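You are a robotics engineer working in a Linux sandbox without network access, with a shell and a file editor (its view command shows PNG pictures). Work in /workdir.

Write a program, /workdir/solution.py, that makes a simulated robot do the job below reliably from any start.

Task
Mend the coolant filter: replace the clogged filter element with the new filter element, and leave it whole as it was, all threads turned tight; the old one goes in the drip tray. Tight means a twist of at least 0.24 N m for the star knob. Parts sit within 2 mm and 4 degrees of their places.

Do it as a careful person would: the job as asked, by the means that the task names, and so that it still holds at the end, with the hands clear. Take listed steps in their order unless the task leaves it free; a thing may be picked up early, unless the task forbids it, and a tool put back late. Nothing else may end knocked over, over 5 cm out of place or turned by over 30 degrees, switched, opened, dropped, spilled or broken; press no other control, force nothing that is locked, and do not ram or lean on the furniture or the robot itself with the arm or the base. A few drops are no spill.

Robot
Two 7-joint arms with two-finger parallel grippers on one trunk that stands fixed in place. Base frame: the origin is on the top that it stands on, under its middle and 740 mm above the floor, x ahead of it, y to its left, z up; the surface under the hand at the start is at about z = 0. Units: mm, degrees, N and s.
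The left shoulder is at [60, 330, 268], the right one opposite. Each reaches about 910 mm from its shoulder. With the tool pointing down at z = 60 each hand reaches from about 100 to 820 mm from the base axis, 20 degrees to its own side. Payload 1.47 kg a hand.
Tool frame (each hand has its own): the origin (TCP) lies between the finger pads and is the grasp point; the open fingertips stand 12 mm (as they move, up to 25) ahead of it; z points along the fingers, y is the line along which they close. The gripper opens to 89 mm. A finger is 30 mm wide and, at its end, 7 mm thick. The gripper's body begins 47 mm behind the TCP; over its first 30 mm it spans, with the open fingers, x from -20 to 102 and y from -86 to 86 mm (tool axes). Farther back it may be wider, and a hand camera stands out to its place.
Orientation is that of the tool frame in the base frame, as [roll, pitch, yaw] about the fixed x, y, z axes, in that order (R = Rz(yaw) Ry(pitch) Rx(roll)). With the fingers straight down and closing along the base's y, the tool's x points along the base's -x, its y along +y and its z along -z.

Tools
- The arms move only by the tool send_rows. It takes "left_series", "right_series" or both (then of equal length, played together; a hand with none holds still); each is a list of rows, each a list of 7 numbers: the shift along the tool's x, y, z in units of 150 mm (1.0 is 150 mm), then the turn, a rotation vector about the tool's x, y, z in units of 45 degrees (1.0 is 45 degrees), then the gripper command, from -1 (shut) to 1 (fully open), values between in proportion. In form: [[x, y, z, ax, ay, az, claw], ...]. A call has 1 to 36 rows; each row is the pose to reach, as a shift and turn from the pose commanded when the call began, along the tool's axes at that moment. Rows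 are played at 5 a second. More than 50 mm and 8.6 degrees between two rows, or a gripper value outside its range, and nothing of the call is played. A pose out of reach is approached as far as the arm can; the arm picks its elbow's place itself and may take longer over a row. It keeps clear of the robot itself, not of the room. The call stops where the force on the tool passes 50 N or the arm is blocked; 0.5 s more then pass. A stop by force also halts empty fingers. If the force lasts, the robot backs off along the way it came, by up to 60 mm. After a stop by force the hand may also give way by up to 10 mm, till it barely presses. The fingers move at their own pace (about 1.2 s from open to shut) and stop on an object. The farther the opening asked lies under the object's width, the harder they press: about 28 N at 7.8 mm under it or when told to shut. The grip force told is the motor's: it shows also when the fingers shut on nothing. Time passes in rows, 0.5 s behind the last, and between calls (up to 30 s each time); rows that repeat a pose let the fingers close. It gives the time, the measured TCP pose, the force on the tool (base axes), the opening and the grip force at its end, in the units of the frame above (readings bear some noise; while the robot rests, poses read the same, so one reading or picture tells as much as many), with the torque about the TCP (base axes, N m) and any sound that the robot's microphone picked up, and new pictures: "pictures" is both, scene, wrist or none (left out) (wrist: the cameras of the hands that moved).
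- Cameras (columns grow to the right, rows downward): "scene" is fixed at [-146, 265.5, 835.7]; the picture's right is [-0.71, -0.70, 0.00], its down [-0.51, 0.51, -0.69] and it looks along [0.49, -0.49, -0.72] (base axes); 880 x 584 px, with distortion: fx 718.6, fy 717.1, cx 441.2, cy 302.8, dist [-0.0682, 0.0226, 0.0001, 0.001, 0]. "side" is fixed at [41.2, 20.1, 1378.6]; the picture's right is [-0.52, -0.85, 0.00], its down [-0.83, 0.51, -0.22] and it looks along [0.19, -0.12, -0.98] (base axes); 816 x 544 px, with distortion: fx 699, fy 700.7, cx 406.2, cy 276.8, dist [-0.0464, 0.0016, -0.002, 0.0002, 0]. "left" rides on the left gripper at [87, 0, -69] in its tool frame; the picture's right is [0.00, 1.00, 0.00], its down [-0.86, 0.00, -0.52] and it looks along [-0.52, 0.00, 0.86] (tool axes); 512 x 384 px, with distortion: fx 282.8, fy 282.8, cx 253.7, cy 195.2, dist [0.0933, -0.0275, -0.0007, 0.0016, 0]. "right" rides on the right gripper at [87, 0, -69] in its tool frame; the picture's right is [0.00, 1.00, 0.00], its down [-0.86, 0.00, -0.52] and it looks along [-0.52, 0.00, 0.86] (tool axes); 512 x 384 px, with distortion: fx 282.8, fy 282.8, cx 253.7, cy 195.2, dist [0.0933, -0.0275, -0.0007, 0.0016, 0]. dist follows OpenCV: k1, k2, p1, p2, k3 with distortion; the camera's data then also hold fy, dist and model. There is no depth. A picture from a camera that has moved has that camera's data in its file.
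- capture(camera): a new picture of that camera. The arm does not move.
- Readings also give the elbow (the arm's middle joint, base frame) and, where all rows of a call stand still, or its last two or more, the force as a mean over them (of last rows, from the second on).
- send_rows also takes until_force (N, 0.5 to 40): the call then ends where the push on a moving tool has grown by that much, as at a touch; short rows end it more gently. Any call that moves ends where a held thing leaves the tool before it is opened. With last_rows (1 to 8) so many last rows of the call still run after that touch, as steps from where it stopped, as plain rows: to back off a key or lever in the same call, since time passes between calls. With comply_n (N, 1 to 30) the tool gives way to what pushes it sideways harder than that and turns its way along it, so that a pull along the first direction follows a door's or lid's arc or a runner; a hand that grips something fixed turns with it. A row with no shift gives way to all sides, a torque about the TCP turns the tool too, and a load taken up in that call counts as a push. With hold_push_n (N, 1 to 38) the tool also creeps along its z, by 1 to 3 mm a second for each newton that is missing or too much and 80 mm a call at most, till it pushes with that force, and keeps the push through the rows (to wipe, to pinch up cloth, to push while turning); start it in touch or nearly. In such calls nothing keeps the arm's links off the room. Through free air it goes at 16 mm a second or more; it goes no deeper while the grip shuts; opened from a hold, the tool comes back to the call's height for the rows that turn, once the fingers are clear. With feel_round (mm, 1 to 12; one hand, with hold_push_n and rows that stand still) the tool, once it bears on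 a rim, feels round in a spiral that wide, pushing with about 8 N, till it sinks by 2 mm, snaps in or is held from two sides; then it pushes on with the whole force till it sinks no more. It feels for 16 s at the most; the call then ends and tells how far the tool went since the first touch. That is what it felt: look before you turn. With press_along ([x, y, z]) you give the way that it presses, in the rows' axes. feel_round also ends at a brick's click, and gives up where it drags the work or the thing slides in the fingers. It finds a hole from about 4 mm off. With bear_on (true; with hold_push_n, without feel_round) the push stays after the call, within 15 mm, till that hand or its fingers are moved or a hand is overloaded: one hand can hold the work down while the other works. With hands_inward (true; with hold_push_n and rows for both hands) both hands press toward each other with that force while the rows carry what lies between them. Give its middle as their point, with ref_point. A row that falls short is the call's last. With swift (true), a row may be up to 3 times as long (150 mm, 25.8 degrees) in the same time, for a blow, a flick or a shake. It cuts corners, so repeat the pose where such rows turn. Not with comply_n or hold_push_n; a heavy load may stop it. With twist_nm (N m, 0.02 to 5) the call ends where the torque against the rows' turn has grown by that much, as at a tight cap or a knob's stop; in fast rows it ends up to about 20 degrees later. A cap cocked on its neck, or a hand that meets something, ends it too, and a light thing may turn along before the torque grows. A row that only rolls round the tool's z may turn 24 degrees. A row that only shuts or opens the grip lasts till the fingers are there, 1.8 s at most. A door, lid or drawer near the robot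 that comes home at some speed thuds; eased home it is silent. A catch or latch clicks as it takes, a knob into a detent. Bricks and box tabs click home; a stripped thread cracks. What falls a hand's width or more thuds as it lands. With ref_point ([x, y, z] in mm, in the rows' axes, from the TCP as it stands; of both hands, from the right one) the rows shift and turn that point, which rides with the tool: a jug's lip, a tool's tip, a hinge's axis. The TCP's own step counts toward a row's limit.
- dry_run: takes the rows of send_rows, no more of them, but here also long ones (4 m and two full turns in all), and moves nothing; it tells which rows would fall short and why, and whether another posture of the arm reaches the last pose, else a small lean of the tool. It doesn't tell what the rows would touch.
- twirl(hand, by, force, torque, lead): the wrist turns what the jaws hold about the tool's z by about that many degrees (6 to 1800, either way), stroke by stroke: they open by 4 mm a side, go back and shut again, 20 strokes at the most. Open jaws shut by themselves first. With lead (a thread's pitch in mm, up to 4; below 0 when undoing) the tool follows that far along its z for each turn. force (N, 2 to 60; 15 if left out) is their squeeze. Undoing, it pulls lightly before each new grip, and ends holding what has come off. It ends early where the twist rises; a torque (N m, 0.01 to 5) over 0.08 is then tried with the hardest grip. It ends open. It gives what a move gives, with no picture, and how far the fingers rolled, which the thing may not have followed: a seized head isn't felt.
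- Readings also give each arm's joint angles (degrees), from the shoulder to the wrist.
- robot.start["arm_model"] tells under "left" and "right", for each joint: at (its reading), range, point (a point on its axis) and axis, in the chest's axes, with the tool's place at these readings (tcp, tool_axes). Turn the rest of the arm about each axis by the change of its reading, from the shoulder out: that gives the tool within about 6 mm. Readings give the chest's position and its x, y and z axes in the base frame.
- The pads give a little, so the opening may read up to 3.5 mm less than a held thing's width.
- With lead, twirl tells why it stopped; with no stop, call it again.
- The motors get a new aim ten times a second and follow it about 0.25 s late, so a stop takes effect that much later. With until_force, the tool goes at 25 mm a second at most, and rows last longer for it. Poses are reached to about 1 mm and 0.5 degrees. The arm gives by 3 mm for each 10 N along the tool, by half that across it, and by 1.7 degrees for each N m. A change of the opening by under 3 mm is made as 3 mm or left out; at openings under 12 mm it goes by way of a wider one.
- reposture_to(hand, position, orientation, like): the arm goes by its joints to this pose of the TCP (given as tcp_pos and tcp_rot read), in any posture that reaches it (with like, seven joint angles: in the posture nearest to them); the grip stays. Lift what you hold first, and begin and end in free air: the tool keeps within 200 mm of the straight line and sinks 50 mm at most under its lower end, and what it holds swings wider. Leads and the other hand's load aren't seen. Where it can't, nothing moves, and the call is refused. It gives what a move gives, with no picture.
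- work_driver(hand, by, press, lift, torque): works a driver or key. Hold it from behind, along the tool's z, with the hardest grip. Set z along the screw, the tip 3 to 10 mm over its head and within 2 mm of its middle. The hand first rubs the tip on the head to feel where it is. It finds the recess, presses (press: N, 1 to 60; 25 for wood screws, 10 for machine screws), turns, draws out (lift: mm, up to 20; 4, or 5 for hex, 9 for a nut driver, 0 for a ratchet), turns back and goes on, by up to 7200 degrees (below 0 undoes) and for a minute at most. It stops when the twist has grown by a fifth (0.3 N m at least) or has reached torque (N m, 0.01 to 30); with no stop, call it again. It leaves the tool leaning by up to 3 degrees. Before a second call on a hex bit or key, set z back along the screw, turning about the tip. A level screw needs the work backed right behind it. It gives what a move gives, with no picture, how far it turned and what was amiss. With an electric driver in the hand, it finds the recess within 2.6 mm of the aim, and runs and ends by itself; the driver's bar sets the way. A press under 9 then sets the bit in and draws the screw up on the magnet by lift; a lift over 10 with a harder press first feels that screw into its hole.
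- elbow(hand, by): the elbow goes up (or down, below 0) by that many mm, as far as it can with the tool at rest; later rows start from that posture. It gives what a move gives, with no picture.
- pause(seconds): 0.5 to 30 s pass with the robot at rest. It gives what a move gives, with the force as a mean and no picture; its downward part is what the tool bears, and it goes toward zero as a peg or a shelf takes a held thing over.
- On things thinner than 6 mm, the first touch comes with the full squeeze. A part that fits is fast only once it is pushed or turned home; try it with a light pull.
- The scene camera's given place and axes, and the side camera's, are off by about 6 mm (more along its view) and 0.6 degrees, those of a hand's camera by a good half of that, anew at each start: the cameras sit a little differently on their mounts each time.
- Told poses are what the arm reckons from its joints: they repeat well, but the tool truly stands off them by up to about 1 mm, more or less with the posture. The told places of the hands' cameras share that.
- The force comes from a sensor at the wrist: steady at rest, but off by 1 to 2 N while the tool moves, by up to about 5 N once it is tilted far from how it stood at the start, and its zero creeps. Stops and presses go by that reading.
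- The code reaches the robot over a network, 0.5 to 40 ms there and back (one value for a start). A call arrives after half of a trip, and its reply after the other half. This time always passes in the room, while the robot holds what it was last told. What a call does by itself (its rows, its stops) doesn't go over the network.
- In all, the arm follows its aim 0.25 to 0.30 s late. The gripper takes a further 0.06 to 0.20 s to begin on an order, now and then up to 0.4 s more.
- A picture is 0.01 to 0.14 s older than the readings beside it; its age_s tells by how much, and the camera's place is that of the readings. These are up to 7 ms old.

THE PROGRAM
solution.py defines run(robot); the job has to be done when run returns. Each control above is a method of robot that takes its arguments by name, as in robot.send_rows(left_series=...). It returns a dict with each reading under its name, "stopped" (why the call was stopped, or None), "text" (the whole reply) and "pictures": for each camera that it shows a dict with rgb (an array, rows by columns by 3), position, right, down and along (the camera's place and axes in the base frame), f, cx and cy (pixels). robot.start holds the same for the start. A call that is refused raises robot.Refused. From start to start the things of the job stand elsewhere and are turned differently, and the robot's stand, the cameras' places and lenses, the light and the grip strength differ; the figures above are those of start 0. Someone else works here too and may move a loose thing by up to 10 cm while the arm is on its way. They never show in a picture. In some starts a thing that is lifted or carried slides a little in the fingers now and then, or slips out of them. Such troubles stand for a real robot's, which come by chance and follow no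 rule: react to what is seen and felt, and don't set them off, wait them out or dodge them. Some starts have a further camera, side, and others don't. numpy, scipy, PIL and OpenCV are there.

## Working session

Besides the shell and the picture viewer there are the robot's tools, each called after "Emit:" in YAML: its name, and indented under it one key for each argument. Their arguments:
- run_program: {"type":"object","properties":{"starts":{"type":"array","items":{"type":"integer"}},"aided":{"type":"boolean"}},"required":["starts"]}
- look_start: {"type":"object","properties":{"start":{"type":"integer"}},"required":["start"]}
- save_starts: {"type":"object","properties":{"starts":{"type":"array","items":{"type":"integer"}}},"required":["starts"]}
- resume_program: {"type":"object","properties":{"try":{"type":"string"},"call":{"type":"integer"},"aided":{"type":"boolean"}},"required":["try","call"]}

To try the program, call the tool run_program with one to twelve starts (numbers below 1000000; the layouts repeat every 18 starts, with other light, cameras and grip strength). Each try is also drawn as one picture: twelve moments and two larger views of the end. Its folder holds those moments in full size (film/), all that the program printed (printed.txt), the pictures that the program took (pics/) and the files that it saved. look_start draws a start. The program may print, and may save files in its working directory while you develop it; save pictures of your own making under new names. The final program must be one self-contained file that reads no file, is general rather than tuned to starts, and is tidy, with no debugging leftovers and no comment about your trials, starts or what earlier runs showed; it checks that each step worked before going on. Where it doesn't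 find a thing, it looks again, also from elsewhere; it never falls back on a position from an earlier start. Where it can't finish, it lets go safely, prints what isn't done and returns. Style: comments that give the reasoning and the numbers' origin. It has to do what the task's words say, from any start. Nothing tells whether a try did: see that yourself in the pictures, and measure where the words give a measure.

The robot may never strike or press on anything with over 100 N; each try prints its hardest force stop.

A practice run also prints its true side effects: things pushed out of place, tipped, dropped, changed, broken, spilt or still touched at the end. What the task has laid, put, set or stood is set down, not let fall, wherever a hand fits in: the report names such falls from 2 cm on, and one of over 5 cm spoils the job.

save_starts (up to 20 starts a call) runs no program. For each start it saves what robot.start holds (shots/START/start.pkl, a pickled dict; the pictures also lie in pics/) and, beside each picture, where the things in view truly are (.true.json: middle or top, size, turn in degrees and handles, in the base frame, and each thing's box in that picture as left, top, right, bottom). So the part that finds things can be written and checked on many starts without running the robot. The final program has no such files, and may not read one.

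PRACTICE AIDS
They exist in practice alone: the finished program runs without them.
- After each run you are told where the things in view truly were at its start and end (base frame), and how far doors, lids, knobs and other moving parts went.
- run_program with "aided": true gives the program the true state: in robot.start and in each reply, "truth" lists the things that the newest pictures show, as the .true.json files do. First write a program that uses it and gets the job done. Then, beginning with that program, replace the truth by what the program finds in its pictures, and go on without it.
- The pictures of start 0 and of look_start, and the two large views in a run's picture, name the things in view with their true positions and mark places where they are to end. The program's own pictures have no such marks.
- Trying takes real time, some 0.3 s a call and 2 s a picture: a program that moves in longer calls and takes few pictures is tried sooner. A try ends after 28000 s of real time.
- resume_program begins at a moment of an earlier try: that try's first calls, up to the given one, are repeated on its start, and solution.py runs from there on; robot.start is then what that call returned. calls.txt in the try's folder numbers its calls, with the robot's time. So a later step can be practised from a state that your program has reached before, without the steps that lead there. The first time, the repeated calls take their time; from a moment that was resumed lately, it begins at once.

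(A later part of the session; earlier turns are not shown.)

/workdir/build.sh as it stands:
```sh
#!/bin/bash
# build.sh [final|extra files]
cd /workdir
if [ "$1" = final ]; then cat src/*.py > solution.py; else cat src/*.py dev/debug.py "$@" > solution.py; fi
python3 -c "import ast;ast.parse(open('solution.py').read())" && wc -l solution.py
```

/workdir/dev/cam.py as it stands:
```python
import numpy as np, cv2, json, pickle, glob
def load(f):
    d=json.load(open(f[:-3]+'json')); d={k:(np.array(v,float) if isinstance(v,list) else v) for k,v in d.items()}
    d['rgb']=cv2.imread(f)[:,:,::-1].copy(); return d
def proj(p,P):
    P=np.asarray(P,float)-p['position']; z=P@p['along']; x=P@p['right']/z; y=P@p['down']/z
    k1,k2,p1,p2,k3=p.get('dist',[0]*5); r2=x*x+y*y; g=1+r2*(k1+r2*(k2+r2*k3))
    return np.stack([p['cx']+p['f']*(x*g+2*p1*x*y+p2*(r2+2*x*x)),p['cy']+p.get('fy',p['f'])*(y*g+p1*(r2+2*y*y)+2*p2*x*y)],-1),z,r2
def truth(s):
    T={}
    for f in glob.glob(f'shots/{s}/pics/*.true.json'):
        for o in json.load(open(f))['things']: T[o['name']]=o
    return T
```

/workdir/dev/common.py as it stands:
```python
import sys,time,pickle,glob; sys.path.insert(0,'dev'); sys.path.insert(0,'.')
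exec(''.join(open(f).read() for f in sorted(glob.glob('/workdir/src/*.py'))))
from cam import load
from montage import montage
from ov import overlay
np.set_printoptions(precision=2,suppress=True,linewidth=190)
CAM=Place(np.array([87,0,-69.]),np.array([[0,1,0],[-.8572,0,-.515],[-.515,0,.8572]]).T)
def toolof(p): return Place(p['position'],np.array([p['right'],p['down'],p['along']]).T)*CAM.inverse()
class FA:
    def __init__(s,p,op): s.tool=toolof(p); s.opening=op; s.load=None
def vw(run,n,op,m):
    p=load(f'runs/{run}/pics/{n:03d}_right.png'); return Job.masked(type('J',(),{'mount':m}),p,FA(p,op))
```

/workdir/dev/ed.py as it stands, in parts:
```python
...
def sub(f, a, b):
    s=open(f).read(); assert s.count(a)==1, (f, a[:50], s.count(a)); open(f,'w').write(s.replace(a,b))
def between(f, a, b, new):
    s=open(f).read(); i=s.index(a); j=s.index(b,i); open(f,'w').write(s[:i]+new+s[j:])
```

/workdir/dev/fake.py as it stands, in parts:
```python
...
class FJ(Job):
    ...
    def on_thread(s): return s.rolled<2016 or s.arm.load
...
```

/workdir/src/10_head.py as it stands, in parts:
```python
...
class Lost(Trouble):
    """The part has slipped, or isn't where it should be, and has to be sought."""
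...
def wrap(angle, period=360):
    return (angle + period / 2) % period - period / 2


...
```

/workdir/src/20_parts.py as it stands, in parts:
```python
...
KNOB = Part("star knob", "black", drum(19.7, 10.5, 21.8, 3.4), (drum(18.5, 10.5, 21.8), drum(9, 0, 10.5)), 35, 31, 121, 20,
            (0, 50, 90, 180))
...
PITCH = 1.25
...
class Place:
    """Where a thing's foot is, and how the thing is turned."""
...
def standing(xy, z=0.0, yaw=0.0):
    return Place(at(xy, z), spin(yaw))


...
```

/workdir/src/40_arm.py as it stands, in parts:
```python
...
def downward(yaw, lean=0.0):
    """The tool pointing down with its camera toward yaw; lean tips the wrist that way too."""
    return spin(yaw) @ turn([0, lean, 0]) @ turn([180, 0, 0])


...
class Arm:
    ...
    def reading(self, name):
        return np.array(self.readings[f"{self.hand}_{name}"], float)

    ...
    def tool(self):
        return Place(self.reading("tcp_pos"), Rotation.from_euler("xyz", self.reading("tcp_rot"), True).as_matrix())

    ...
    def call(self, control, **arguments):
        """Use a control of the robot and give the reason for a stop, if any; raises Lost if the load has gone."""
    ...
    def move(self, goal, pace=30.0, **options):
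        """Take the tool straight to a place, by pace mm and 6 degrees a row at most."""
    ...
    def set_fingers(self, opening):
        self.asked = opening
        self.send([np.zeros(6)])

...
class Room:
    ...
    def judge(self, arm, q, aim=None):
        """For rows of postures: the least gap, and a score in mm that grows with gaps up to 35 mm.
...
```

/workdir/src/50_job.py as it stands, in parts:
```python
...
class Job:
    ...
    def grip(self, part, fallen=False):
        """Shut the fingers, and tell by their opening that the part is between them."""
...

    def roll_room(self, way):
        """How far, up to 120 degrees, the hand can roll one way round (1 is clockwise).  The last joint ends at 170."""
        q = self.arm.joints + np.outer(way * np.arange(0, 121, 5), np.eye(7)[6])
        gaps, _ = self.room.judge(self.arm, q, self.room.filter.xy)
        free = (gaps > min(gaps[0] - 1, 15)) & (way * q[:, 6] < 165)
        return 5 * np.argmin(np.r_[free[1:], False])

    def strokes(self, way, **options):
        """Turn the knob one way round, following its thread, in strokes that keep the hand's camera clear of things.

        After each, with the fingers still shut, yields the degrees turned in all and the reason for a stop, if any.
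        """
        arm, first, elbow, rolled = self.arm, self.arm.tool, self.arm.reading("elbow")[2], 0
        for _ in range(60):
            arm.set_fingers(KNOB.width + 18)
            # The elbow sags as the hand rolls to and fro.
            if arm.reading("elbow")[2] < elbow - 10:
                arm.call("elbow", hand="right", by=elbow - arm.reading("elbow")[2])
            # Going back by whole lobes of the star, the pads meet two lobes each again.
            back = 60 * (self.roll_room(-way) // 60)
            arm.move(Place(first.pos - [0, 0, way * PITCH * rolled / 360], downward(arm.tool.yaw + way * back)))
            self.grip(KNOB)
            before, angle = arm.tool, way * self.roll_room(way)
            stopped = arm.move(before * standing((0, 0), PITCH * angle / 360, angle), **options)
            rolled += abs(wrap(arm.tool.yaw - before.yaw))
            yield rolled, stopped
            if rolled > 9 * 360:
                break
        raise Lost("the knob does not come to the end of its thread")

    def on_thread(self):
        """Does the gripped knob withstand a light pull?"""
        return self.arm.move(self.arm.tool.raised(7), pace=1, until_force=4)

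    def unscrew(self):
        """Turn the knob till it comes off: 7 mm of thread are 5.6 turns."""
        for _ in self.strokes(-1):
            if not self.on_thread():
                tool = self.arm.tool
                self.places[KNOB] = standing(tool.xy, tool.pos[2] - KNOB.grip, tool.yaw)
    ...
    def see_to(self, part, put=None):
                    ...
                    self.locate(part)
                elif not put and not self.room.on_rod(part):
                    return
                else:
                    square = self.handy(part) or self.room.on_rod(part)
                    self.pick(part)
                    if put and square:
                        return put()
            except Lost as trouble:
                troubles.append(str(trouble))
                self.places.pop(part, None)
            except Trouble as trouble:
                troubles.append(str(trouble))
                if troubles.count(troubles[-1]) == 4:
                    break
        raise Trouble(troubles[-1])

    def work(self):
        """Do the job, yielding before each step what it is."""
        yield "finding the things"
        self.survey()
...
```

```bash
cd /workdir && cat dev/debug.py dev/x6.py dev/inject.py dev/ed.py dev/brief.sh; cat /tmp/t14.py; ls runs | tail -20
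```

```text
# ======== development logging only
import functools, traceback, time as _time
np.set_printoptions(precision=1, suppress=True, linewidth=200)
_G = {'depth': 0, 'job': None}
_print, _log = print, open('log.txt', 'w')
def print(*a):
    _print(*a, file=_log, flush=True)
    if str(a[0]).startswith(('Not done', 'Done', 'The ', 'Trace', 'cpu')): _print(*[str(x)[:200] for x in a])
def _fmt(v):
    if isinstance(v, Part): return v.name.split()[-1].upper() if v not in (OLD, NEW) else ('OLD' if v is OLD else 'NEW')
    if isinstance(v, Place):
        return 'P(%.1f %.1f %.1f y%.0f t%.1f)' % (*v.pos, v.yaw, np.degrees(np.arccos(min(1, abs(v.rot[2, 2])))))
    if isinstance(v, (View, Arm)): return ''
    if isinstance(v, (float, np.floating)): return '%.2f' % v
    if isinstance(v, np.ndarray) and v.size > 4: return '..'
    if isinstance(v, (tuple, list)): return '(' + ' '.join(_fmt(x) for x in v[:4]) + ')' if len(v) < 7 else '..'
    return str(v)[:90]
def _truth(only=None):
    r = _G['job'].arm.readings
    return ' '.join('%s%s/%s/%s' % (t['name'].replace('filter ', '')[:9], [int(c) for c in t['centre']], int(t['yaw']), t.get('tilt')) for t in r.get('truth', []) if 'centre' in t and 'leaf' not in t['name'] and (only is None or only(t)))
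def _trace(cls, name, before=False, extra=None):
    if not hasattr(cls, name): return
    f = getattr(cls, name)
    @functools.wraps(f)
    def g(self, *a, **k):
        if isinstance(self, Job): _G['job'] = self
        pad = ' ' * _G['depth']
        if before: print(pad + '>', name, *[_fmt(x) for x in a], 'call', _G.get('n', 0))
        _G['depth'] += 1
        try: r = f(self, *a, **k)
        except Exception as e:
            print(pad + '!', name, type(e).__name__, str(e)[:150]); raise
        finally: _G['depth'] -= 1
        if not before or extra: print(pad + name, *[_fmt(x) for x in a], '=', _fmt(r), extra(self, r, a) if extra else '')
        return r
    setattr(cls, name, g)
_call = Arm.call
def _logged(self, control, **k):
    _G['n'] = _G.get('n', 0) + 1
    try: r = _call(self, control, **k)
    except self.robot.Refused as e:
        print('   REFUSED', control, str(e)[:200]); raise
    if 'tw' in _G: _G['tw'].append(float(self.reading('torque')[2]))
    x = [l for l in self.readings['text'].split('\n') if not l.startswith(('left_', 'right_', 'chest', 'time_s', 'right joints', 'left joints', 'stopped', 'truth', 'head pan', 'stops so far')) and 'picture' not in l]
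    for t in self.readings.get('truth', []) if k.get('pictures') else []:
        if 'centre' in t and 'leaf' not in t['name']:
            old = _G.setdefault('seen', {}).get(t['name'])
            held = self.load and np.linalg.norm(self.tool.pos - t['centre']) < 60
            _G['seen'][t['name']] = None if held else np.array(t['centre'])
            if not held and (old is None or np.linalg.norm(old - t['centre']) > 3): print('      SEEN' if old is None else '      MOVED', t['name'], t['centre'], 'tilt', t.get('tilt'), old)
    if r or x or control == 'twirl' or control == 'elbow' or 'hold_push_n' in k:
        print(' ' * _G['depth'] + '#%d' % _G['n'], control, 't%.0f' % self.readings['time_s'], _fmt(self.tool), 'op', self.opening, 'F', self.reading('wrist_force'), (r or '').replace('(right hand): the force on the tool changed by as much as was asked', 'TOUCH').split('; the commanded')[0][:150], str(x)[:200] if x else '', self.joints.round().astype(int) if control in ('twirl', 'elbow') else '')
    return r
Arm.call = _logged
for n in ('pick', 'park', 'discard', 'thread', 'unscrew', 'screw_on', 'tighten', 'start_thread'): _trace(Job, n, True)
_trace(Job, 'survey', True, lambda j, r, a: _fmt(j.room.filter) + _fmt(j.room.tray) + _fmt(j.places.get(NEW)) + _fmt(j.room.leaflet))
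_trace(Job, 'calibrate', True, lambda j, r, a: _fmt(j.room.filter) + str(j.mount.round(2).tolist()) + _fmt(j.places[KNOB]))
_KEY = {KNOB: 'knob', COLLAR: 'collar', HOUSING: 'housing', PLATE: 'pressure', OLD: 'clogged', NEW: 'new'}
_trace(Job, 'locate', True, lambda j, r, a: _fmt(j.places[a[0]]) + ' mid %s az %.0f TRUE ' % (j.places[a[0]].outward(a[0].middle), bearing(j.places[a[0]].rot[:, 2])) + _truth(lambda t: _KEY[a[0]] in t['name']))
_trace(Job, 'reach_for', False, lambda j, r, a: _fmt(j.places[a[0]]) + ' q' + str(j.arm.joints.round().astype(int)) + ' lean %.0f' % bearing(-j.arm.tool.rot[2, [2, 0]]))
_trace(Job, 'bring_over', False, lambda j, r, a: ' q' + str(j.arm.joints.round().astype(int)))
_trace(Job, 'seen_on_rod', False, lambda j, r, a: _fmt(j.places.get(a[1])))
for n in ('lower', 'let_go'): _trace(Job, n)
_fp = find_pose
def find_pose(views, part, xy, floor):
    import pickle
    r = _fp(views, part, xy, floor); j = _G['job']
    t = [t for t in j.arm.readings.get('truth', []) if _KEY[part] in t['name'] and 'centre' in t]
    _G['k'] = _G.get('k', 0) + 1
    pickle.dump(dict(views=[(dict(v.picture), v.hidden, v.darkness.astype(np.uint8)) for v in views], mount=j.mount, part=_fmt(part), xy=xy, truth=t, filter=(j.room.filter.pos, j.room.filter.rot), tray=(j.room.tray.pos, j.room.tray.rot)), open('pose%d.pkl' % _G['k'], 'wb'))
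    print('   find_pose', _G['k'], len(views), 'views', xy, _fmt(r), ('holes %.2f %.2f' % tuple(hole_contrast(views, p) for p in (r[1], r[1] * Place(2 * part.middle, turn([0, 180, 0]))))) if part is HOUSING and r[1] else '')
    return r
_ms = Job.measure
def _measure(self, view, part, guess, spread):
    r = _ms(self, view, part, guess, spread)
    if spread == 3: print('   lastlook', _fmt(part), 'match %.2f' % view.match(guess.outward(part.mark), part.colour)[0], 'shift', r and (r.xy - guess.xy))
    return r
Job.measure = _measure
_tg = Job.tighten
def _tighten(self):
    _G['tw'] = []
    try: return _tg(self)
    finally: print('   twists', [round(float(np.mean(_G['tw'][i:i + 6])), 2) for i in range(0, len(_G['tw']), 6)], _G['tw'][-6:], 'op', self.arm.opening); del _G['tw']
Job.tighten = _tighten
_st = Job.strokes
def _strokes(self, way, **k):
    for rolled, stopped in _st(self, way, **k):
        print('   stroke', _G['n'], 't%.0f' % self.arm.readings['time_s'], int(rolled), _fmt(self.arm.tool), 'op', self.arm.opening, 'F', self.arm.reading('wrist_force'), 'Tz', self.arm.reading('torque')[2], self.arm.joints.round().astype(int), (stopped or '')[:60])
        yield rolled, stopped
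Job.strokes = _strokes
_as = Arm.assume
def _assume_logged(self, q):
    _as(self, q)
    if self.load:
        low = (self.tool * self.load[1]).outward(self.load[0].solid)[:, 2].min()
        print('     carry t%.0f' % self.readings['time_s'], self.tool.xy.round(), 'foot %.0f' % low)
Arm.assume = _assume_logged
_run = run
def run(robot):
    t = _time.process_time()
    try: _run(robot)
    except Exception: traceback.print_exc(); print(traceback.format_exc()[-1500:])
    print('cpu', round(_time.process_time() - t))

def run(robot):
    job = Job(robot); _G['job'] = job
    arm = job.arm; arm.asked = 0
    job.room.filter = standing((231.1, 41.1))
    snd = Arm.send
    def send(self, steps, **k):
        r = snd(self, steps, **k)
        _print(len(steps), np.round(steps[-1], 1)[[0, 1, 2, 5]], _fmt(arm.tool)[1:], arm.opening, arm.reading('wrist_force'), arm.reading('torque')[2])
        return r
    Arm.send = send
    for i, _ in enumerate(job.strokes(1)):
        if i == 6: break
    _print(arm.readings['text'][:900])

# ======== development only: let parts fall on purpose, to exercise the recovery
_assume = Arm.assume
def _inj(self, q):
    rng = _G.setdefault('rng', np.random.default_rng(int(self.robot.start['pictures']['scene']['rgb'].sum())))
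    _assume(self, q)
    if self.load and _G.get('inj', 0) < INJ_MAX and _G.get('n', 0) > _G.get('next', 0) and rng.random() < INJ_P:
        _G['inj'] = _G.get('inj', 0) + 1; _G['next'] = _G['n'] + 70
        load, self.load = self.load, None
        print('INJ', _fmt(load[0]), _fmt(self.tool))
        tilt = rng.choice([-1, 1]) * rng.uniform(5, 30)
        rows = [[0, 0, -2 * k, 0, tilt * k / 5, 0] for k in range(1, 6)]
        self.send(rows); self.asked = self.gripped + 8; self.send([np.zeros(6)] * 2)
        self.asked = 0; self.send([[0, 0, 0, 0, -tilt * k / 5, 0] for k in range(1, 6)])
        self.load = load
        self.send([np.zeros(6)])
INJ_MAX, INJ_P = 3, 0.13
Arm.assume = _inj
V,A,J,PT='src/30_vision.py','src/40_arm.py','src/50_job.py','src/20_parts.py'
def sub(f, a, b):
    s=open(f).read(); assert s.count(a)==1, (f, a[:50], s.count(a)); open(f,'w').write(s.replace(a,b))
def between(f, a, b, new):
    s=open(f).read(); i=s.index(a); j=s.index(b,i); open(f,'w').write(s[:i]+new+s[j:])
#!/bin/bash
# troubles of a run in brief
for d in "$@"; do f=$d/log.txt; [ -f $f ] || f=$d/printed.txt; echo "== $d"; grep -E "^ *(! [a-z_]+ |locate|   find_pose|   REFUSED|Not done|Traceback|INJ)|left the tool|force on the tool passed|blocked" $f | grep -vE "^! pick" | cut -c1-${W:-170} | head -${N:-30}; done
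exec(open('dev/fake.py').read().split("if __name__")[0])
rb=Fake(14); j=FJ(rb); rb.job=j; j.nudge=np.zeros(2); j.survey(); arm=j.arm; room=j.room
print('idle',j.idle.joints.round())
arm.readings['right_opening']=53
for q0 in ([87,14,1,112,0,54,148],[74,15,15,112,-4,54,148]):
  for j7 in (165,148,128,108,88,68,48,28,-60,-90,-120,-150,-165):
    q=np.array([q0],float); q[0,6]=j7
    pos,rot,_,_=arm.forward(q); c,r=arm.body(q); g=room.gap(c,arm,room.filter.xy)[0]-r
    oc,orr=j.idle.body(j.idle.joints[None]); d=cdist(c[0],oc[0])-r[:,None]-orr
    o=np.argsort(g)[:3]
    print(j7,'yaw %.0f'%bearing(rot[0,:,0]),[(int(i),int(g[i]),int(d[i].argmin()),int(d[i].min()),int(leaflet_gap(room.leaflet,c[0,i])-r[i])) for i in o])
021_start110
021_start6
022_start103
023_start103
024_start103
025_start103
025_start104
025_start107
025_start111
025_start112
025_start113
025_start114
025_start115
025_start116
025_start117
025_start118
025_start119
026_start120
026_start122
027_start120
```

```bash
cd /workdir && grep -n "stroke\|twists\|start_thread\|unscrew" runs/026_start120/log.txt | cut -c1-200 | head -70; cat runs/027_start120/printed.txt | head -60; python3 /tmp/t14.py
```

```text
14: > unscrew call 21
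15:   stroke 25 t54 119 P(229.9 39.4 152.1 y59 t0.3) op 34.9 F [-2.  -5.9  3. ] Tz -0.04 [ 61  -6   4 137   1  49   5] 
17:   stroke 30 t68 239 P(229.3 38.7 152.3 y59 t0.3) op 34.4 F [ -5.6 -10.4   4.6] Tz -0.03 [ 56  -6  10 137   1  49   5] 
19:   stroke 35 t81 359 P(230.0 39.6 153.8 y59 t0.2) op 34.4 F [-3.1 -4.2  4.2] Tz -0.03 [ 52  -6  14 137   2  49   5] 
21:   stroke 40 t94 479 P(229.9 39.5 153.4 y59 t0.2) op 34.4 F [-2.8 -2.7  1.4] Tz -0.03 [ 48  -6  17 137   2  50   4] 
23:   stroke 45 t108 598 P(229.3 38.7 154.3 y59 t0.8) op 34.4 F [-6.3 -9.9  5.8] Tz -0.03 [ 46  -6  20 136   2  50   4] 
25:   stroke 50 t122 718 P(230.1 39.4 154.5 y59 t0.2) op 34.4 F [-2.1 -3.4  1.7] Tz -0.02 [ 44  -7  22 137   3  50   4] 
27:   stroke 55 t136 838 P(229.3 38.8 154.2 y59 t0.5) op 34.4 F [-5.8 -9.4  5.5] Tz 0.01 [ 42  -7  23 137   3  50   4] 
29:   stroke 60 t149 957 P(229.8 39.7 155.3 y59 t0.2) op 34.4 F [-2.  -3.2  2.2] Tz -0.02 [ 40  -7  25 137   4  50   4] 
31:   stroke 65 t163 1077 P(229.4 38.8 155.5 y59 t0.4) op 34.4 F [ -6.4 -10.4   5.7] Tz -0.04 [ 39  -7  26 136   4  50   4] 
33:   stroke 70 t177 1197 P(229.8 39.3 155.6 y59 t0.3) op 34.4 F [-3.3 -3.2  2.6] Tz -0.02 [ 38  -7  27 136   4  50   3] 
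35:   stroke 75 t190 1317 P(229.3 38.2 156.6 y59 t0.4) op 34.4 F [ -8.2 -12.2   8.2] Tz -0.04 [ 37  -7  28 136   4  50   3] 
37:   stroke 80 t204 1437 P(229.9 39.3 156.8 y59 t0.2) op 34.4 F [-2. -4.  3.] Tz -0.04 [ 36  -7  29 136   4  50   3] 
39:   stroke 85 t217 1557 P(229.7 39.3 156.6 y59 t0.2) op 34.4 F [-3.1 -2.9  2.6] Tz -0.01 [ 36  -7  29 136   5  50   3] 
41:   stroke 90 t232 1677 P(229.4 38.5 158.2 y59 t0.5) op 34.4 F [-5.6 -8.7  6.4] Tz -0.04 [ 36  -8  29 136   5  51   3] 
43:   stroke 95 t245 1797 P(230.0 39.6 158.0 y59 t0.2) op 34.4 F [-3.8 -3.1  2.6] Tz 0.01 [ 35  -8  30 136   5  50   3] 
45:   stroke 100 t259 1916 P(229.4 39.1 157.9 y59 t0.4) op 34.4 F [-4.7 -9.   5.8] Tz -0.04 [ 35  -8  30 136   5  51   3] 
47:   stroke 105 t272 2036 P(230.5 40.2 158.8 y59 t0.5) op 34.4 F [-1.  -2.6  0.4] Tz 0.0 [ 34  -7  30 136   5  51   3] 
211: > start_thread call 319
221:   stroke 331 t651 119 P(230.5 39.9 158.8 y0 t0.3) op 34.4 F [-2.2 -5.2  3.3] Tz 0.02 [ 54  -7  10 136   2  50  63] 
222:   stroke 335 t664 239 P(230.2 39.8 159.2 y0 t0.3) op 34.4 F [-3.5 -5.   2.6] Tz 0.03 [ 50  -7  15 136   2  51  63] 
223:   stroke 339 t676 359 P(230.3 40.0 157.7 y1 t0.4) op 34.4 F [-5.6 -6.   4.4] Tz -0.01 [ 47  -6  18 136   3  51  63] 
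224:   stroke 343 t688 479 P(229.4 39.9 157.5 y1 t0.2) op 34.4 F [-9.  -6.7  5.6] Tz 0.01 [ 43  -7  22 136   3  50  62] 
225:   stroke 347 t700 599 P(228.8 40.0 157.3 y1 t0.3) op 34.4 F [-14.4  -5.7   6.4] Tz 0.02 [ 41  -7  24 136   4  50  62] 
226:   stroke 351 t713 719 P(236.0 39.7 157.9 y1 t0.7) op 34.4 F [-5.8 -4.2  5.5] Tz 0.06 [ 38  -7  26 136   3  50  62] 
227:   stroke 355 t726 839 P(230.5 39.9 155.6 y1 t0.1) op 34.4 F [-6.4 -5.3  4.8] Tz 0.02 [ 37  -7  28 137   4  50  61] 
228:   stroke 359 t738 958 P(229.7 39.8 155.5 y1 t0.2) op 34.4 F [-10.3  -6.4   5.5] Tz 0.02 [ 36  -7  29 137   5  50  61] 
229:   stroke 363 t750 1078 P(229.0 39.9 155.7 y1 t0.3) op 34.4 F [-13.1  -8.9   7.7] Tz 0.02 [ 34  -7  31 136   5  50  61] 
230:   stroke 367 t763 1198 P(235.6 39.9 156.1 y0 t0.3) op 34.9 F [-7.6 -6.4  6.7] Tz 0.06 [ 33  -7  31 136   4  50  61] 
231:   stroke 371 t775 1318 P(230.2 40.0 153.8 y1 t0.1) op 34.4 F [-4.8 -5.2  4. ] Tz 0.03 [ 33  -7  32 137   5  50  61] 
232:   stroke 375 t787 1438 P(229.9 40.1 154.2 y1 t0.2) op 34.4 F [-10.3  -7.1   5.8] Tz 0.03 [ 32  -7  33 137   5  50  61] 
233:   stroke 379 t800 1558 P(229.1 40.0 154.0 y1 t0.5) op 34.4 F [-15.2  -8.2   9.4] Tz 0.01 [ 32  -7  33 136   5  50  60] 
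234:   stroke 383 t812 1678 P(236.6 39.7 153.7 y1 t0.9) op 34.4 F [-3.  -5.3  4.8] Tz 0.07 [ 31  -7  33 137   5  48  60] 
235:   stroke 387 t824 1798 P(230.6 40.0 152.2 y1 t0.1) op 34.4 F [-3.6 -8.   4. ] Tz 0.03 [ 31  -7  34 137   5  49  60] 
236:   stroke 391 t837 1918 P(230.9 39.8 152.7 y0 t0.4) op 34.4 F [-6.9 -7.2  4.3] Tz 0.01 [ 30  -7  34 137   6  49  60] 
238:   stroke 395 t849 2031 P(230.5 39.8 152.0 y7 t0.4) op 34.4 F [ 0.4 -0.8  0.3] Tz -0.21 [ 31  -7  34 137   5  50  54] stopped in row 20 (right hand): the torque grew by the amoun
240:   twists [0.14, 0.22, 0.24, 0.29, 0.36, 0.41, 0.4, 0.44, 0.51] [0.87, 0.74, 0.46, 0.22, 0.52, 0.26] op 34.9
1 [0. 0. 0. 0.] (231.2 39.8 159.2 y0 t0.1) 53.2 [ 0.1 -0.3  0.3] -0.01
20 [   0.    0.    0. -120.] (231.2 41.0 159.0 y120 t0.1) 53.2 [ 0.3 -0.1  0.3] -0.01
1 [0. 0. 0. 0.] (230.2 40.2 159.1 y120 t0.3) 34.4 [-1.7 -3.5  2.4] 0.0
20 [  0.    0.    0.4 120. ] (230.5 39.9 158.7 y0 t0.3) 34.4 [-2.2 -4.4  1.9] 0.03
1 [0. 0. 0. 0.] (230.5 39.8 158.7 y0 t0.4) 53.2 [ 0.1 -0.5  0.5] -0.01
21 [   0.7    0.    -0.1 -120. ] (231.8 41.1 158.8 y120 t0.2) 53.2 [ 0.2 -0.2  0.1] -0.01
1 [0. 0. 0. 0.] (230.1 40.0 159.1 y120 t0.4) 34.4 [-3.4 -2.6  2.7] -0.01
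20 [  0.    0.    0.4 120. ] (230.4 39.9 158.7 y0 t0.3) 34.4 [-3.4 -6.   3.2] -0.02
1 [0. 0. 0. 0.] (230.4 39.8 158.6 y0 t0.3) 53.2 [ 0.6 -0.3  0.4] 0.0
20 [   0.8    0.     0.2 -120. ] (232.7 41.1 158.2 y120 t0.6) 53.2 [ 0.3 -0.7  0.2] -0.01
1 [0. 0. 0. 0.] (230.0 39.8 158.4 y120 t0.5) 34.4 [-5.  -4.7  3.5] 0.0
20 [  0.    0.    0.4 120. ] (229.8 39.9 158.0 y1 t0.6) 34.4 [-5.1 -5.5  3.8] 0.01
1 [0. 0. 0. 0.] (229.9 39.9 157.9 y1 t0.5) 53.2 [ 0.2 -0.5  0.4] -0.01
20 [   1.3    0.1   -0.1 -120. ] (234.1 40.7 157.9 y120 t0.9) 53.2 [ 0.2 -0.2 -0.3] -0.01
1 [0. 0. 0. 0.] (230.6 38.9 158.4 y120 t0.4) 34.4 [-7.5 -6.1  4.5] -0.01
20 [  0.    0.    0.4 120. ] (229.2 40.0 157.9 y1 t0.3) 34.4 [-9.2 -3.7  4.5] 0.02
1 [0. 0. 0. 0.] (229.2 39.9 157.9 y1 t0.3) 53.2 [ 0.4 -0.3  0.2] -0.01
20 [   2.     0.1    0.4 -120. ] (235.6 41.2 156.9 y120 t0.9) 53.2 [ 0.1 -0.1  0. ] 0.0
1 [0. 0. 0. 0.] (230.9 38.6 157.6 y120 t0.2) 34.4 [-11.3  -9.2   7.7] 0.03
20 [  0.   -0.    0.4 120. ] (228.7 40.1 157.2 y1 t0.3) 34.4 [-16.2  -6.4   7.3] 0.02
1 [0. 0. 0. 0.] (228.7 40.1 157.2 y1 t0.2) 53.2 [ 0.3 -0.2  0.4] -0.01
20 [   2.5    0.3    0.1 -120. ] (238.6 40.5 156.9 y120 t1.1) 53.6 [-1.4 -0.2  0.5] -0.04
1 [0. 0. 0. 0.] (232.4 36.4 157.2 y121 t0.2) 37.7 [-14.6 -13.7   8.8] 0.04
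21 [ -0.    0.    0.4 120. ] (224.9 39.9 155.8 y1 t0.4) 34.4 [-31.4 -10.2  12.3] -0.03
1 [0. 0. 0. 0.] (224.8 39.9 155.8 y1 t0.4) 53.2 [-0.1 -0.3  0. ] -0.01
20 [   6.4    0.2   -0.9 -120. ] (240.0 39.2 156.4 y121 t0.7) 55.2 [-10.2  -3.2   2.2] -0.01
1 [0. 0. 0. 0.] (232.6 36.5 158.1 y121 t0.4) 39.6 [-26.4 -16.8  15.4] 0.13
20 [ -0.    0.    0.4 120. ] (232.8 40.0 157.7 y1 t0.4) 34.4 [-25.   -6.5  10.9] 0.01
time_s: 724.5
left_tcp_pos: [388.5, 242.4, 399.6]
left_tcp_rot: [179.9, 0.1, 104.8]
left_wrist_force: [-0.6, 0.2, -0.4]
left_torque: [-0.03, -0.08, -0.01]
left_opening: 88.8
left_grasp_force: 0.1
left_joint angles: [13.2, -24.9, 1.3, 112.7, 0.6, 92.1, 119.1]
left_elbow: [-14.1, 345.9, 555.9]
right_tcp_pos: [232.8, 40.0, 157.7]
right_tcp_rot: [-179.7, -0.2, 1.3]
right_wrist_force: [-25.0, -6.5, 10.9]
right_torque: [-0.16, 0.68, 0.01]
right_opening: 34.4
right_grasp_force: 28.2
right_joint angles: [36.9, -7.4, 27.6, 136.6, 4.4, 49.7, 60.2]
right_elbow: [52.0, -304.9, 565.1]
right joints allow a turn about the tool's z of: [110.0, -240.0]
chest position: [0.0, 0.1, 268.0]
chest axes: [[1.0, 0.0, 0.0002], [0.0, 1.0, 0.0], [-0.0002, 0.0, 1.0]]
idle [ 60. -12.   0.  75.   0. 116.   0.]
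165 yaw -77 [(0, 9, 30, 368, 368), (1, 9, 30, 402, 354), (19, 17, 0, 17, 219)]
148 yaw -60 [(0, 9, 30, 368, 368), (1, 9, 30, 402, 354), (19, 17, 0, 17, 219)]
128 yaw -40 [(0, 9, 30, 368, 368), (1, 9, 30, 402, 354), (19, 17, 0, 17, 219)]
108 yaw -20 [(0, 9, 30, 368, 368), (1, 9, 30, 402, 354), (19, 17, 0, 17, 219)]
88 yaw -0 [(0, 9, 30, 368, 368), (1, 9, 30, 402, 354), (17, 9, 0, 9, 210)]
68 yaw 20 [(17, 3, 0, 3, 220), (0, 9, 30, 368, 368), (1, 9, 30, 402, 354)]
48 yaw 40 [(17, 2, 0, 2, 229), (0, 9, 30, 368, 368), (1, 9, 30, 402, 354)]
28 yaw 60 [(17, 6, 0, 6, 237), (0, 9, 30, 368, 368), (1, 9, 30, 402, 354)]
-60 yaw 148 [(21, -6, 0, -6, 281), (20, 8, 0, 8, 270), (0, 9, 30, 368, 368)]
-90 yaw 178 [(0, 9, 30, 368, 368), (1, 9, 30, 402, 354), (18, 10, 0, 10, 208)]
-120 yaw -152 [(18, 2, 0, 2, 224), (0, 9, 30, 368, 368), (1, 9, 30, 402, 354)]
-150 yaw -122 [(18, 5, 0, 5, 236), (0, 9, 30, 368, 368), (1, 9, 30, 402, 354)]
-165 yaw -107 [(0, 9, 30, 368, 368), (1, 9, 30, 402, 354), (18, 11, 0, 11, 240)]
165 yaw -74 [(0, 9, 30, 380, 382), (1, 9, 30, 390, 340), (19, 16, 0, 16, 217)]
148 yaw -57 [(0, 9, 30, 380, 382), (1, 9, 30, 390, 340), (19, 16, 0, 16, 217)]
128 yaw -37 [(0, 9, 30, 380, 382), (1, 9, 30, 390, 340), (19, 16, 0, 16, 217)]
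108 yaw -17 [(0, 9, 30, 380, 382), (1, 9, 30, 390, 340), (19, 16, 0, 16, 217)]
88 yaw 3 [(0, 9, 30, 380, 382), (1, 9, 30, 390, 340), (17, 9, 0, 9, 209)]
68 yaw 23 [(17, 3, 0, 3, 220), (0, 9, 30, 380, 382), (1, 9, 30, 390, 340)]
48 yaw 43 [(17, 3, 0, 3, 229), (0, 9, 30, 380, 382), (1, 9, 30, 390, 340)]
28 yaw 63 [(17, 8, 0, 8, 236), (0, 9, 30, 380, 382), (1, 9, 30, 390, 340)]
-60 yaw 151 [(21, 0, 0, 0, 282), (0, 9, 30, 380, 382), (1, 9, 30, 390, 340)]
-90 yaw -179 [(0, 9, 30, 380, 382), (1, 9, 30, 390, 340), (18, 10, 0, 10, 208)]
-120 yaw -149 [(18, 3, 0, 3, 224), (0, 9, 30, 380, 382), (1, 9, 30, 390, 340)]
-150 yaw -119 [(18, 7, 0, 7, 235), (0, 9, 30, 380, 382), (1, 9, 30, 390, 340)]
-165 yaw -104 [(0, 9, 30, 380, 382), (1, 9, 30, 390, 340), (18, 13, 0, 13, 239)]
```

```bash
cd /workdir && cp -r src old/src_v4a && cat > /tmp/e1.py <<'EOF'
exec(open('dev/ed.py').read())
between(J, "    def roll_room(self, way):", "    def on_thread(self):", '''    def roll_room(self, way):
        """How far, up to 120 degrees, the hand can roll one way round (1 is clockwise).  The last joint ends at 170."""
        q = self.arm.joints + np.outer(way * np.arange(-120, 121, 5), np.eye(7)[6])
        gaps, _ = self.room.judge(self.arm, q, self.room.filter.xy)
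        # A stroke is a lobe of the star at least, so in a tight corner the margin has to yield.
        for margin in (15, 8, 4, 0):
            free = (gaps > min(gaps[24] - 1, margin)) & (np.abs(q[:, 6]) < 165)
            ahead, back = (5 * np.argmin(np.r_[side, False]) for side in (free[25:], free[23::-1]))
            if ahead + back >= 70:
                break
        return ahead

    def strokes(self, way, **options):
        """Turn the knob one way round, following its thread, in strokes that keep the hand's camera clear of things.

        After each, with the fingers still shut, yields the degrees turned in all and the reason for a stop, if any.
        """
        arm, first, elbow, rolled = self.arm, self.arm.tool, self.arm.reading("elbow")[2], 0
        for _ in range(60):
            arm.set_fingers(KNOB.width + 18)
            # Going back by whole lobes of the star, the pads meet two lobes each again.
            back = way * 60 * (self.roll_room(-way) // 60)
            goal = Place(first.pos - [0, 0, way * PITCH * rolled / 360], downward(arm.tool.yaw + back))
            arm.move(arm.tool * standing((0, 0), 0, -back))
            # The elbow sags as the hand rolls to and fro.
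            if arm.reading("elbow")[2] < elbow - 10:
                arm.call("elbow", hand="right", by=elbow - arm.reading("elbow")[2])
            # The knob drags the hand off its commanded place; only after a free move do the two agree again.
            arm.move(goal)
            self.grip(KNOB)
            before, angle = arm.tool, way * self.roll_room(way)
            stopped = arm.move(before * standing((0, 0), PITCH * angle / 360, angle), **options)
            rolled += abs(wrap(arm.tool.yaw - before.yaw))
            yield rolled, stopped
            if rolled > 9 * 360:
                break
        raise Lost("the knob does not come to the end of its thread")

''')
sub(J, '''            except Lost as trouble:
                troubles.append(str(trouble))
                self.places.pop(part, None)
            except Trouble as trouble:
                troubles.append(str(trouble))
                if troubles.count(troubles[-1]) == 4:
                    break
''', '''            except Trouble as trouble:
                troubles.append(str(trouble))
                lost = isinstance(trouble, Lost)
                if lost:
                    self.places.pop(part, None)
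                # Slips come by chance, so they get more tries than a step that fails the same way each time.
                if troubles.count(troubles[-1]) == (8 if lost else 4):
                    break
''')
EOF
python3 /tmp/e1.py && ./build.sh && cat dev/t_survey.py && sed -n 1,80p dev/fake.py
```

```text
1636 solution.py
exec(open('dev/fake.py').read().split("class FJ")[0])
class SJ(Job):
    def clear_idle_arm(s): pass
    def lookouts(s): return iter(())
for n in map(int,sys.argv[1:]):
    rb=Fake(n); j=SJ(rb); rb.job=j; T=rb.T; r=j.room
    try: j.survey(); e=''
    except Trouble as x: e=str(x)
    d=lambda p,t:'-' if not p else '%.0f'%np.linalg.norm(p.xy-np.array(t)[:2])
    print(n,list(rb.start['pictures']),'leaf',d(r.leaflet,T['leaflet']['centre']),'filter',d(r.filter,rb.F),'new',d(j.places.get(NEW),T['new filter element']['centre']) if 'new filter element' in T else j.places.get(NEW),'tray',d(r.tray,T['tray']['top']),e)
# kinematics-only stand-in for testing the planner on all layouts
exec(open('dev/common.py').read())
from cam import truth
import os
class Refused(Exception): pass
class Fake:
    Refused=Refused
    def __init__(s,n):
        s.start=pickle.load(open(f'shots/{n}/start.pkl','rb')); s.T=truth(n); s.job=None; s.wall=(999,''); s.stage=''; s.j7=0; s.short=0; s.strokes=[]; s.feet=[]
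        T=s.T; s.F=np.array(T['filter housing']['centre'][:2]); s.bench=standing(s.F,0,T['filter housing']['yaw']+90)
    gap=(999,''); moves=0
    def track(s,arm,qs,fly=False):
        c,r=arm.body(np.atleast_2d(qs)); p=s.bench.inward(c)
        if fly: s.gap=min(s.gap,(round(s.job.room.judge(arm,qs)[0].min()),s.stage,qs[0].round().tolist(),qs[-1].round().tolist()))
        g=np.stack([490-p[...,0]-r,665+p[...,1]-r]); i=np.unravel_index(g.argmin(),g.shape); s.wall=min(s.wall,(round(g.min()),s.stage,'BR'[i[0]],int(i[2]),np.atleast_2d(qs)[i[1]].round().astype(int).tolist()))
    def out(s,arm,q):
        pos,rot,_,_=arm.forward(q[None]); h=arm.hand
        return {h+'_elbow':[0,0,0],h+'_joint angles':q,h+'_tcp_pos':pos[0],h+'_tcp_rot':Rotation.from_matrix(rot[0]).as_euler('xyz',True),'stopped':None}
    def reposture_to(s,hand,position,orientation,like):
        s.moves+=1; arm=s.job.arm if hand=='right' else s.job.idle; s.track(arm,np.linspace(arm.joints,like,10),True)
        if arm.load:
            p,R,_,_=arm.forward(np.linspace(arm.joints,like,6)); s.feet+=[(Place(a,b)*arm.load[1]).outward(arm.load[0].solid)[:,2].min() for a,b in zip(p,R)]
        return s.out(arm,np.array(like))
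    def send_rows(s,right_series,**k):
        arm=s.job.arm; t0=arm.tool; q=arm.joints[None]
        r=right_series[-1]
        if np.abs(r[:3]).max()<0.01 and np.abs(r[3:5]).max()<0.01: q=q+np.eye(7)[6]*r[5]*45; right_series=[]
        for r in right_series[3::8]+right_series[-1:]:
            t=t0*Place(np.array(r[:3])*150,turn(np.array(r[3:6])*45)); q,ok=arm.solve([t],q)
            if not ok[0]: s.short+=1; print('short',s.stage,q.round())
            s.track(arm,q)
        o=s.out(arm,q[0]); op=(r[6]+1)*44.5
        o['right_opening']=op if op>1 else (s.job.target.width if s.job.target not in s.job.places or s.job.places[s.job.target].tilt<40 else 2*s.job.target.radius) if not arm.load else arm.opening; o['right_torque']=[0,0,.5]; o['right_wrist_force']=[0,0,0]
        return o
    def twirl(s,**k):
        s.n=getattr(s,'n',0)+1
        return {'stopped':'it has come off' if s.n%6==0 else None,'right_opening':35,'fingers rolled':360}
class FJ(Job):
    def look(s): return None
    def measure(s,view,part,guess,spread): return guess
    def spot(s,view,part): return True
    rolled=0
    def on_thread(s): return s.rolled<2016 or s.arm.load
    def strokes(s,way,**k):
        for n,(s.rolled,_) in enumerate(super().strokes(way)):
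            if s.rolled>=2016: s.robot.strokes.append((n,round(s.arm.joints[6]))); s.arm.send([[0,0,0,0,0,-35*way]])
            if os.environ.get("V"): print(n,s.rolled,s.arm.joints.round(),s.roll_room(way),s.roll_room(-way))
            yield s.rolled,s.rolled>=2016
    def tighten(s): return True
    def note_tray(s,views): return True
    def seen_on_rod(s,views,part): s.places[part]=standing(s.room.filter.xy,part.seat); return True
    def lower(s,tool,clear=0): s.arm.move(tool); return 0
    def reach_for(s,part): s.target=part; s.robot.stage='pick '+part.name; return super().reach_for(part)
    def bring_over(s,*a,**k):
        s.robot.stage='carry '+s.arm.load[0].name
        t=super().bring_over(*a,**k); place=t*s.arm.load[1]; s.log.append('%s(%d,%d)%s'%(s.arm.load[0].name.split()[-1][:2],*place.xy,'' if abs(t.rot[2,2])>.99 else 'L')); return t
    def survey(s):
        T=s.robot.T; s.log=[]; r=s.room
        r.leaflet=standing(T['leaflet']['centre'][:2],0,T['leaflet']['yaw']+90); r.known.append(r.leaflet.outward(LEAFLET))
        s.note_filter(s.robot.bench); s.places[NEW]=standing(np.array(T['new filter element']['centre'][:2])+s.nudge); r.tray=standing(T['tray']['top'][:2],0,T['tray']['yaw']+90); r.known.append(r.tray.outward(TRAY))
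        s.robot.stage='idle'; s.clear_idle_arm()
    def calibrate(s):
        s.robot.stage='cal'; xy=s.room.filter.xy
        s.log.append('views %d+%d'%(len(list(s.circle(xy,330,(-100,0,100)))),len(list(s.circle(xy,215,(130,45,-45,-130))))))
        s.room.square_off()
if __name__=='__main__':
  for n in map(int,sys.argv[1:]):
    t=time.time(); rb=Fake(n); j=FJ(rb); rb.job=j; j.nudge=np.zeros(2)
    try: list(j.work()); r='ok'
    except Trouble as e: r='FAIL %s at %s'%(e,rb.stage)
    print(n,r,'wall',rb.wall[:4],'gap',rb.gap[:2] if rb.gap[0]<12 else '','short',rb.short,'moves',rb.moves,'strokes',rb.strokes,'feet n%d hi%d mean %.0f min %.0f max %.0f'%(len(rb.feet)/6,(np.array(rb.feet)>70).sum()/6,np.mean(rb.feet),min(rb.feet),max(rb.feet)),' '.join(j.log[:6]+[x for x in j.log[6:] if 'L' in x]),round(time.time()-t))
```

Emit:
run_program:
  starts: [122,121]
  aided: true

```text
start 122: the program ran to its end; ended at 1108 s after 707 calls; force stops 0; side effects: none; picture: runs/028_start122/film.png
truly, at the start (base frame, mm): new filter element middle [132.0, -69.0, 28.0], turned 150.0 degrees; filter housing middle [80.0, 190.0, 71.0], turned -90.0 degrees; star knob middle [80.0, 190.0, 132.0], turned -90.0 degrees; tray top [270.0, -286.0, 4.0], turned -69.0 degrees; leaflet middle [314.0, 316.0, 133.0], turned -87.0 degrees; drip tray middle [270.0, -286.0, 15.0], turned -69.0 degrees
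truly, at the end (base frame, mm): new filter element middle [80.0, 190.0, 64.0], turned 70.0 degrees; filter housing middle [80.0, 190.0, 71.0], turned -40.0 degrees; star knob middle [80.0, 190.0, 132.0], turned -65.0 degrees; clogged filter element middle [272.0, -286.0, 32.0], turned -70.0 degrees; tray top [270.0, -286.0, 4.0], turned -69.0 degrees; leaflet middle [314.0, 316.0, 133.0], turned -87.0 degrees
Done: the new element is in, the knob is tight and the clogged element is in the tray.
cpu 35

start 121: the program ran to its end; ended at 843 s after 454 calls; force stops 0; side effects: none; picture: runs/028_start121/film.png
truly, at the start (base frame, mm): new filter element middle [222.0, 52.0, 28.0], turned 164.0 degrees; filter housing middle [130.0, 140.0, 71.0], turned -90.0 degrees; sealing collar middle [130.0, 140.0, 116.0], turned -90.0 degrees; star knob middle [130.0, 140.0, 132.0], turned -90.0 degrees; tray top [170.0, -114.0, 4.0], turned 116.0 degrees; leaflet middle [502.0, 93.0, 133.0], turned -88.0 degrees
truly, at the end (base frame, mm): new filter element middle [130.0, 140.0, 64.0], turned -175.0 degrees; filter housing middle [130.0, 140.0, 71.0], turned -91.0 degrees; sealing collar middle [130.0, 140.0, 117.0], turned -89.0 degrees; star knob middle [130.0, 140.0, 132.0], turned -26.0 degrees; clogged filter element middle [174.0, -120.0, 32.0], turned -150.0 degrees; tray top [170.0, -114.0, 4.0], turned 116.0 degrees; drip tray middle [170.0, -114.0, 15.0], turned 116.0 degrees; leaflet middle [502.0, 93.0, 133.0], turned -88.0 degrees
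Done: the new element is in, the knob is tight and the clogged element is in the tray.
cpu 22
```

```bash
cd /workdir; grep -n "stroke\|twists\|start_thread\|unscrew\|!" runs/028_start122/log.txt | cut -c1-170 | awk 'NR%3==1 || /twists|!|start_thread/' | head -50; grep -n "stroke\|twists\|start_thread\|unscrew\|!" runs/028_start121/log.txt | cut -c1-170 | awk 'NR%2==1|| /twists|!|start_thread/'; ls runs/028_start121; cat runs/028_start121/printed.txt | tail -5
```

```text
15: > unscrew call 33
20:   stroke 50 t76 180 P(76.9 189.7 151.7 y0 t0.1) op 34.4 F [-2.  -9.4  3.3] Tz -0.06 [ 75  14  14 112  -4  54  91] 
27:   stroke 68 t108 364 P(76.5 189.3 152.8 y4 t0.1) op 34.4 F [-4.1 -7.9  3.3] Tz -0.06 [ 71  15  19 112  -6  54  88] 
34:   stroke 87 t140 530 P(77.4 190.1 153.6 y-11 t0.1) op 34.4 F [-2.  -7.   2.7] Tz -0.05 [112  15 -26 112   8  54  93] 
40:   stroke 105 t172 710 P(77.0 190.2 154.0 y-9 t0.3) op 34.4 F [-3.6 -6.   2.2] Tz -0.05 [107  15 -20 112   6  54  93] 
46:   stroke 123 t200 896 P(77.0 189.9 154.6 y-4 t0.1) op 34.9 F [-3.9 -7.5  3.3] Tz -0.03 [103  14 -16 112   5  54  88] 
52:   stroke 141 t229 1077 P(77.1 189.8 156.0 y-4 t0.4) op 34.9 F [-2.1 -6.8  2.8] Tz -0.04 [102  14 -14 112   4  55  89] 
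58:   stroke 159 t258 1257 P(77.1 190.0 155.5 y-3 t0.3) op 34.4 F [-2.8 -6.4  2.1] Tz -0.05 [100  14 -13 112   4  54  89] 
64:   stroke 177 t287 1433 P(77.2 189.9 156.5 y-8 t0.2) op 34.4 F [-2.1 -5.2  1.2] Tz -0.01 [ 96  14  -9 112   2  54  94] 
70:   stroke 195 t316 1613 P(76.9 189.9 157.7 y-8 t0.2) op 34.4 F [-2.  -4.1  0.2] Tz -0.04 [ 87  14   1 112   0  55  97] 
77:   stroke 213 t346 1798 P(77.2 189.8 158.0 y-3 t0.3) op 34.4 F [-2.1 -5.9  2.5] Tz -0.05 [ 79  14   9 112  -2  55  93] 
83:   stroke 231 t375 1983 P(77.2 189.4 158.4 y3 t0.2) op 34.4 F [-3.8 -6.2  2.3] Tz -0.06 [ 74  14  16 112  -4  54  89] 
189: ! reach_for Lost the pressure plate does not stand as it did
190:! pick Lost the pressure plate does not stand as it did
263: > start_thread call 474
276:   stroke 494 t800 120 P(79.8 189.2 159.0 y-75 t0.2) op 34.4 F [-0.2  0.2  0.2] Tz 0.02 [ 88  13   0 112   0  54 162] 
279:   stroke 509 t825 300 P(79.9 188.9 157.6 y-75 t0.1) op 34.4 F [-0.6 -3.4  1.4] Tz 0.03 [ 86  14   2 112   0  54 163] 
282:   stroke 524 t851 480 P(79.6 189.1 157.6 y-74 t0.3) op 34.4 F [-0.4  0.1  0.4] Tz 0.03 [ 88  13   0 112   0  54 163] 
285:   stroke 539 t876 659 P(79.5 189.5 156.9 y-74 t0.5) op 34.4 F [0.7 4.1 0.2] Tz 0.04 [ 84  13   4 112  -1  54 163] 
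288:   stroke 554 t902 840 P(79.8 189.7 155.7 y-75 t0.1) op 34.4 F [0.3 0.1 0.7] Tz 0.02 [ 86  14   2 112   0  54 163] 
291:   stroke 569 t927 1020 P(79.7 190.1 155.5 y-75 t0.2) op 34.4 F [0.6 3.6 0.3] Tz 0.04 [ 88  14   0 112   0  54 163] 
294:   stroke 584 t953 1200 P(80.0 188.8 155.8 y-75 t0.2) op 34.4 F [-0.1  0.4  0.5] Tz 0.02 [ 86  14   2 112  -1  54 164] 
297:   stroke 599 t979 1380 P(79.9 188.2 154.6 y-76 t0.1) op 34.4 F [ 0.  -2.9  1.1] Tz 0.04 [ 87  14   1 112   0  54 164] 
300:   stroke 614 t1004 1555 P(79.6 189.9 154.1 y-71 t0.1) op 34.4 F [0.5 0.  0.1] Tz 0.01 [ 81  14   7 112  -2  54 160] 
303:   stroke 629 t1029 1735 P(79.7 189.6 153.0 y-71 t0.3) op 34.4 F [0.6 0.1 0.3] Tz 0.01 [ 83  14   5 112  -2  54 160] 
307:   stroke 644 t1055 1912 P(79.8 189.9 152.6 y-68 t0.2) op 34.4 F [-0.1  1.9  0.3] Tz -0.07 [ 81  14   7 112  -2  54 157] stopped in row 10 (right hand): the torque gr
311:   twists [0.16, 0.21, 0.24, 0.33, 0.37, 0.36, 0.31, 0.36, 0.49] [0.66, 0.35, 0.59, 0.67, 0.2, 0.48] op 34.9
15: > unscrew call 26
18:   stroke 37 t70 239 P(129.1 139.9 153.8 y60 t0.1) op 34.3 F [-2.3 -2.7  0.8] Tz -0.03 [ 72   6  10 123  -2  51  23] 
22:   stroke 49 t97 479 P(129.3 139.6 154.2 y61 t0.2) op 34.3 F [-2.2 -3.   1.2] Tz -0.02 [ 62   6  20 123  -2  51  22] 
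26:   stroke 61 t126 719 P(128.9 139.2 154.8 y61 t0.0) op 34.3 F [-4.  -7.1  3.2] Tz -0.03 [ 56   6  26 123  -4  52  24] 
30:   stroke 73 t153 959 P(128.8 139.2 155.3 y61 t0.1) op 34.3 F [-3.3 -6.3  2.7] Tz -0.03 [ 52   7  30 122  -4  52  24] 
34:   stroke 85 t181 1199 P(129.5 139.9 156.7 y61 t0.1) op 34.3 F [-2.1 -3.1  1.2] Tz -0.03 [ 49   7  33 122  -5  52  25] 
38:   stroke 97 t209 1439 P(128.9 139.7 157.3 y60 t0.1) op 34.3 F [-2.4 -3.2  1.3] Tz -0.03 [ 47   7  36 122  -5  52  25] 
42:   stroke 109 t237 1679 P(129.1 140.1 158.7 y60 t0.2) op 34.3 F [-3.  -1.6  1.4] Tz -0.04 [ 46   7  37 122  -5  53  26] 
46:   stroke 121 t265 1919 P(129.2 139.7 159.4 y60 t0.1) op 34.3 F [-2.1 -3.1  1.2] Tz -0.04 [ 45   7  38 122  -6  52  25] 
196: > start_thread call 313
208:   stroke 332 t626 239 P(129.7 139.5 159.1 y-40 t0.1) op 34.3 F [-1.7 -4.4  3.8] Tz 0.04 [ 72   6  10 122  -1  52 122] 
210:   stroke 342 t651 480 P(129.6 139.6 157.4 y-39 t0.5) op 34.6 F [-3.3 -0.7  0.2] Tz 0.03 [ 64   6  17 123  -2  52 122] 
212:   stroke 352 t676 720 P(129.3 139.8 157.1 y-39 t0.2) op 34.6 F [ 0.3 -0.6  0.5] Tz 0.0 [ 60   6  23 122  -3  52 123] 
214:   stroke 362 t701 960 P(129.3 140.0 155.9 y-40 t0.1) op 34.3 F [ 0.2 -1.   0.7] Tz 0.02 [ 61   6  21 122  -3  52 124] 
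216:   stroke 372 t726 1200 P(129.8 139.7 154.4 y-40 t0.1) op 34.3 F [ 0.2 -0.6  0.4] Tz 0.02 [ 63   6  19 122  -3  52 124] 
218:   stroke 382 t751 1440 P(129.6 139.7 154.5 y-40 t0.1) op 34.3 F [ 0.2 -0.5  0.4] Tz 0.0 [ 59   6  23 123  -3  51 124] 
220:   stroke 392 t777 1681 P(129.8 139.6 153.2 y-40 t0.1) op 34.3 F [-3.5 -3.1  1.4] Tz 0.04 [ 56   7  26 123  -4  51 124] 
223:   stroke 402 t802 1914 P(129.9 139.5 152.3 y-34 t0.2) op 34.3 F [-0.9 -2.7  1. ] Tz -0.11 [ 54   7  28 122  -4  52 118] stopped in row 20 (right hand): the torque gr
225:   twists [0.15, 0.15, 0.22, 0.29, 0.31, 0.36, 0.43, 0.45] [0.66, 0.62, 0.16, 0.2, 0.52, 0.56] op 34.6
calls.txt
film
film.png
log.txt
pics
printed.txt
solution.py
Done: the new element is in, the knob is tight and the clogged element is in the tray.
cpu 22
```

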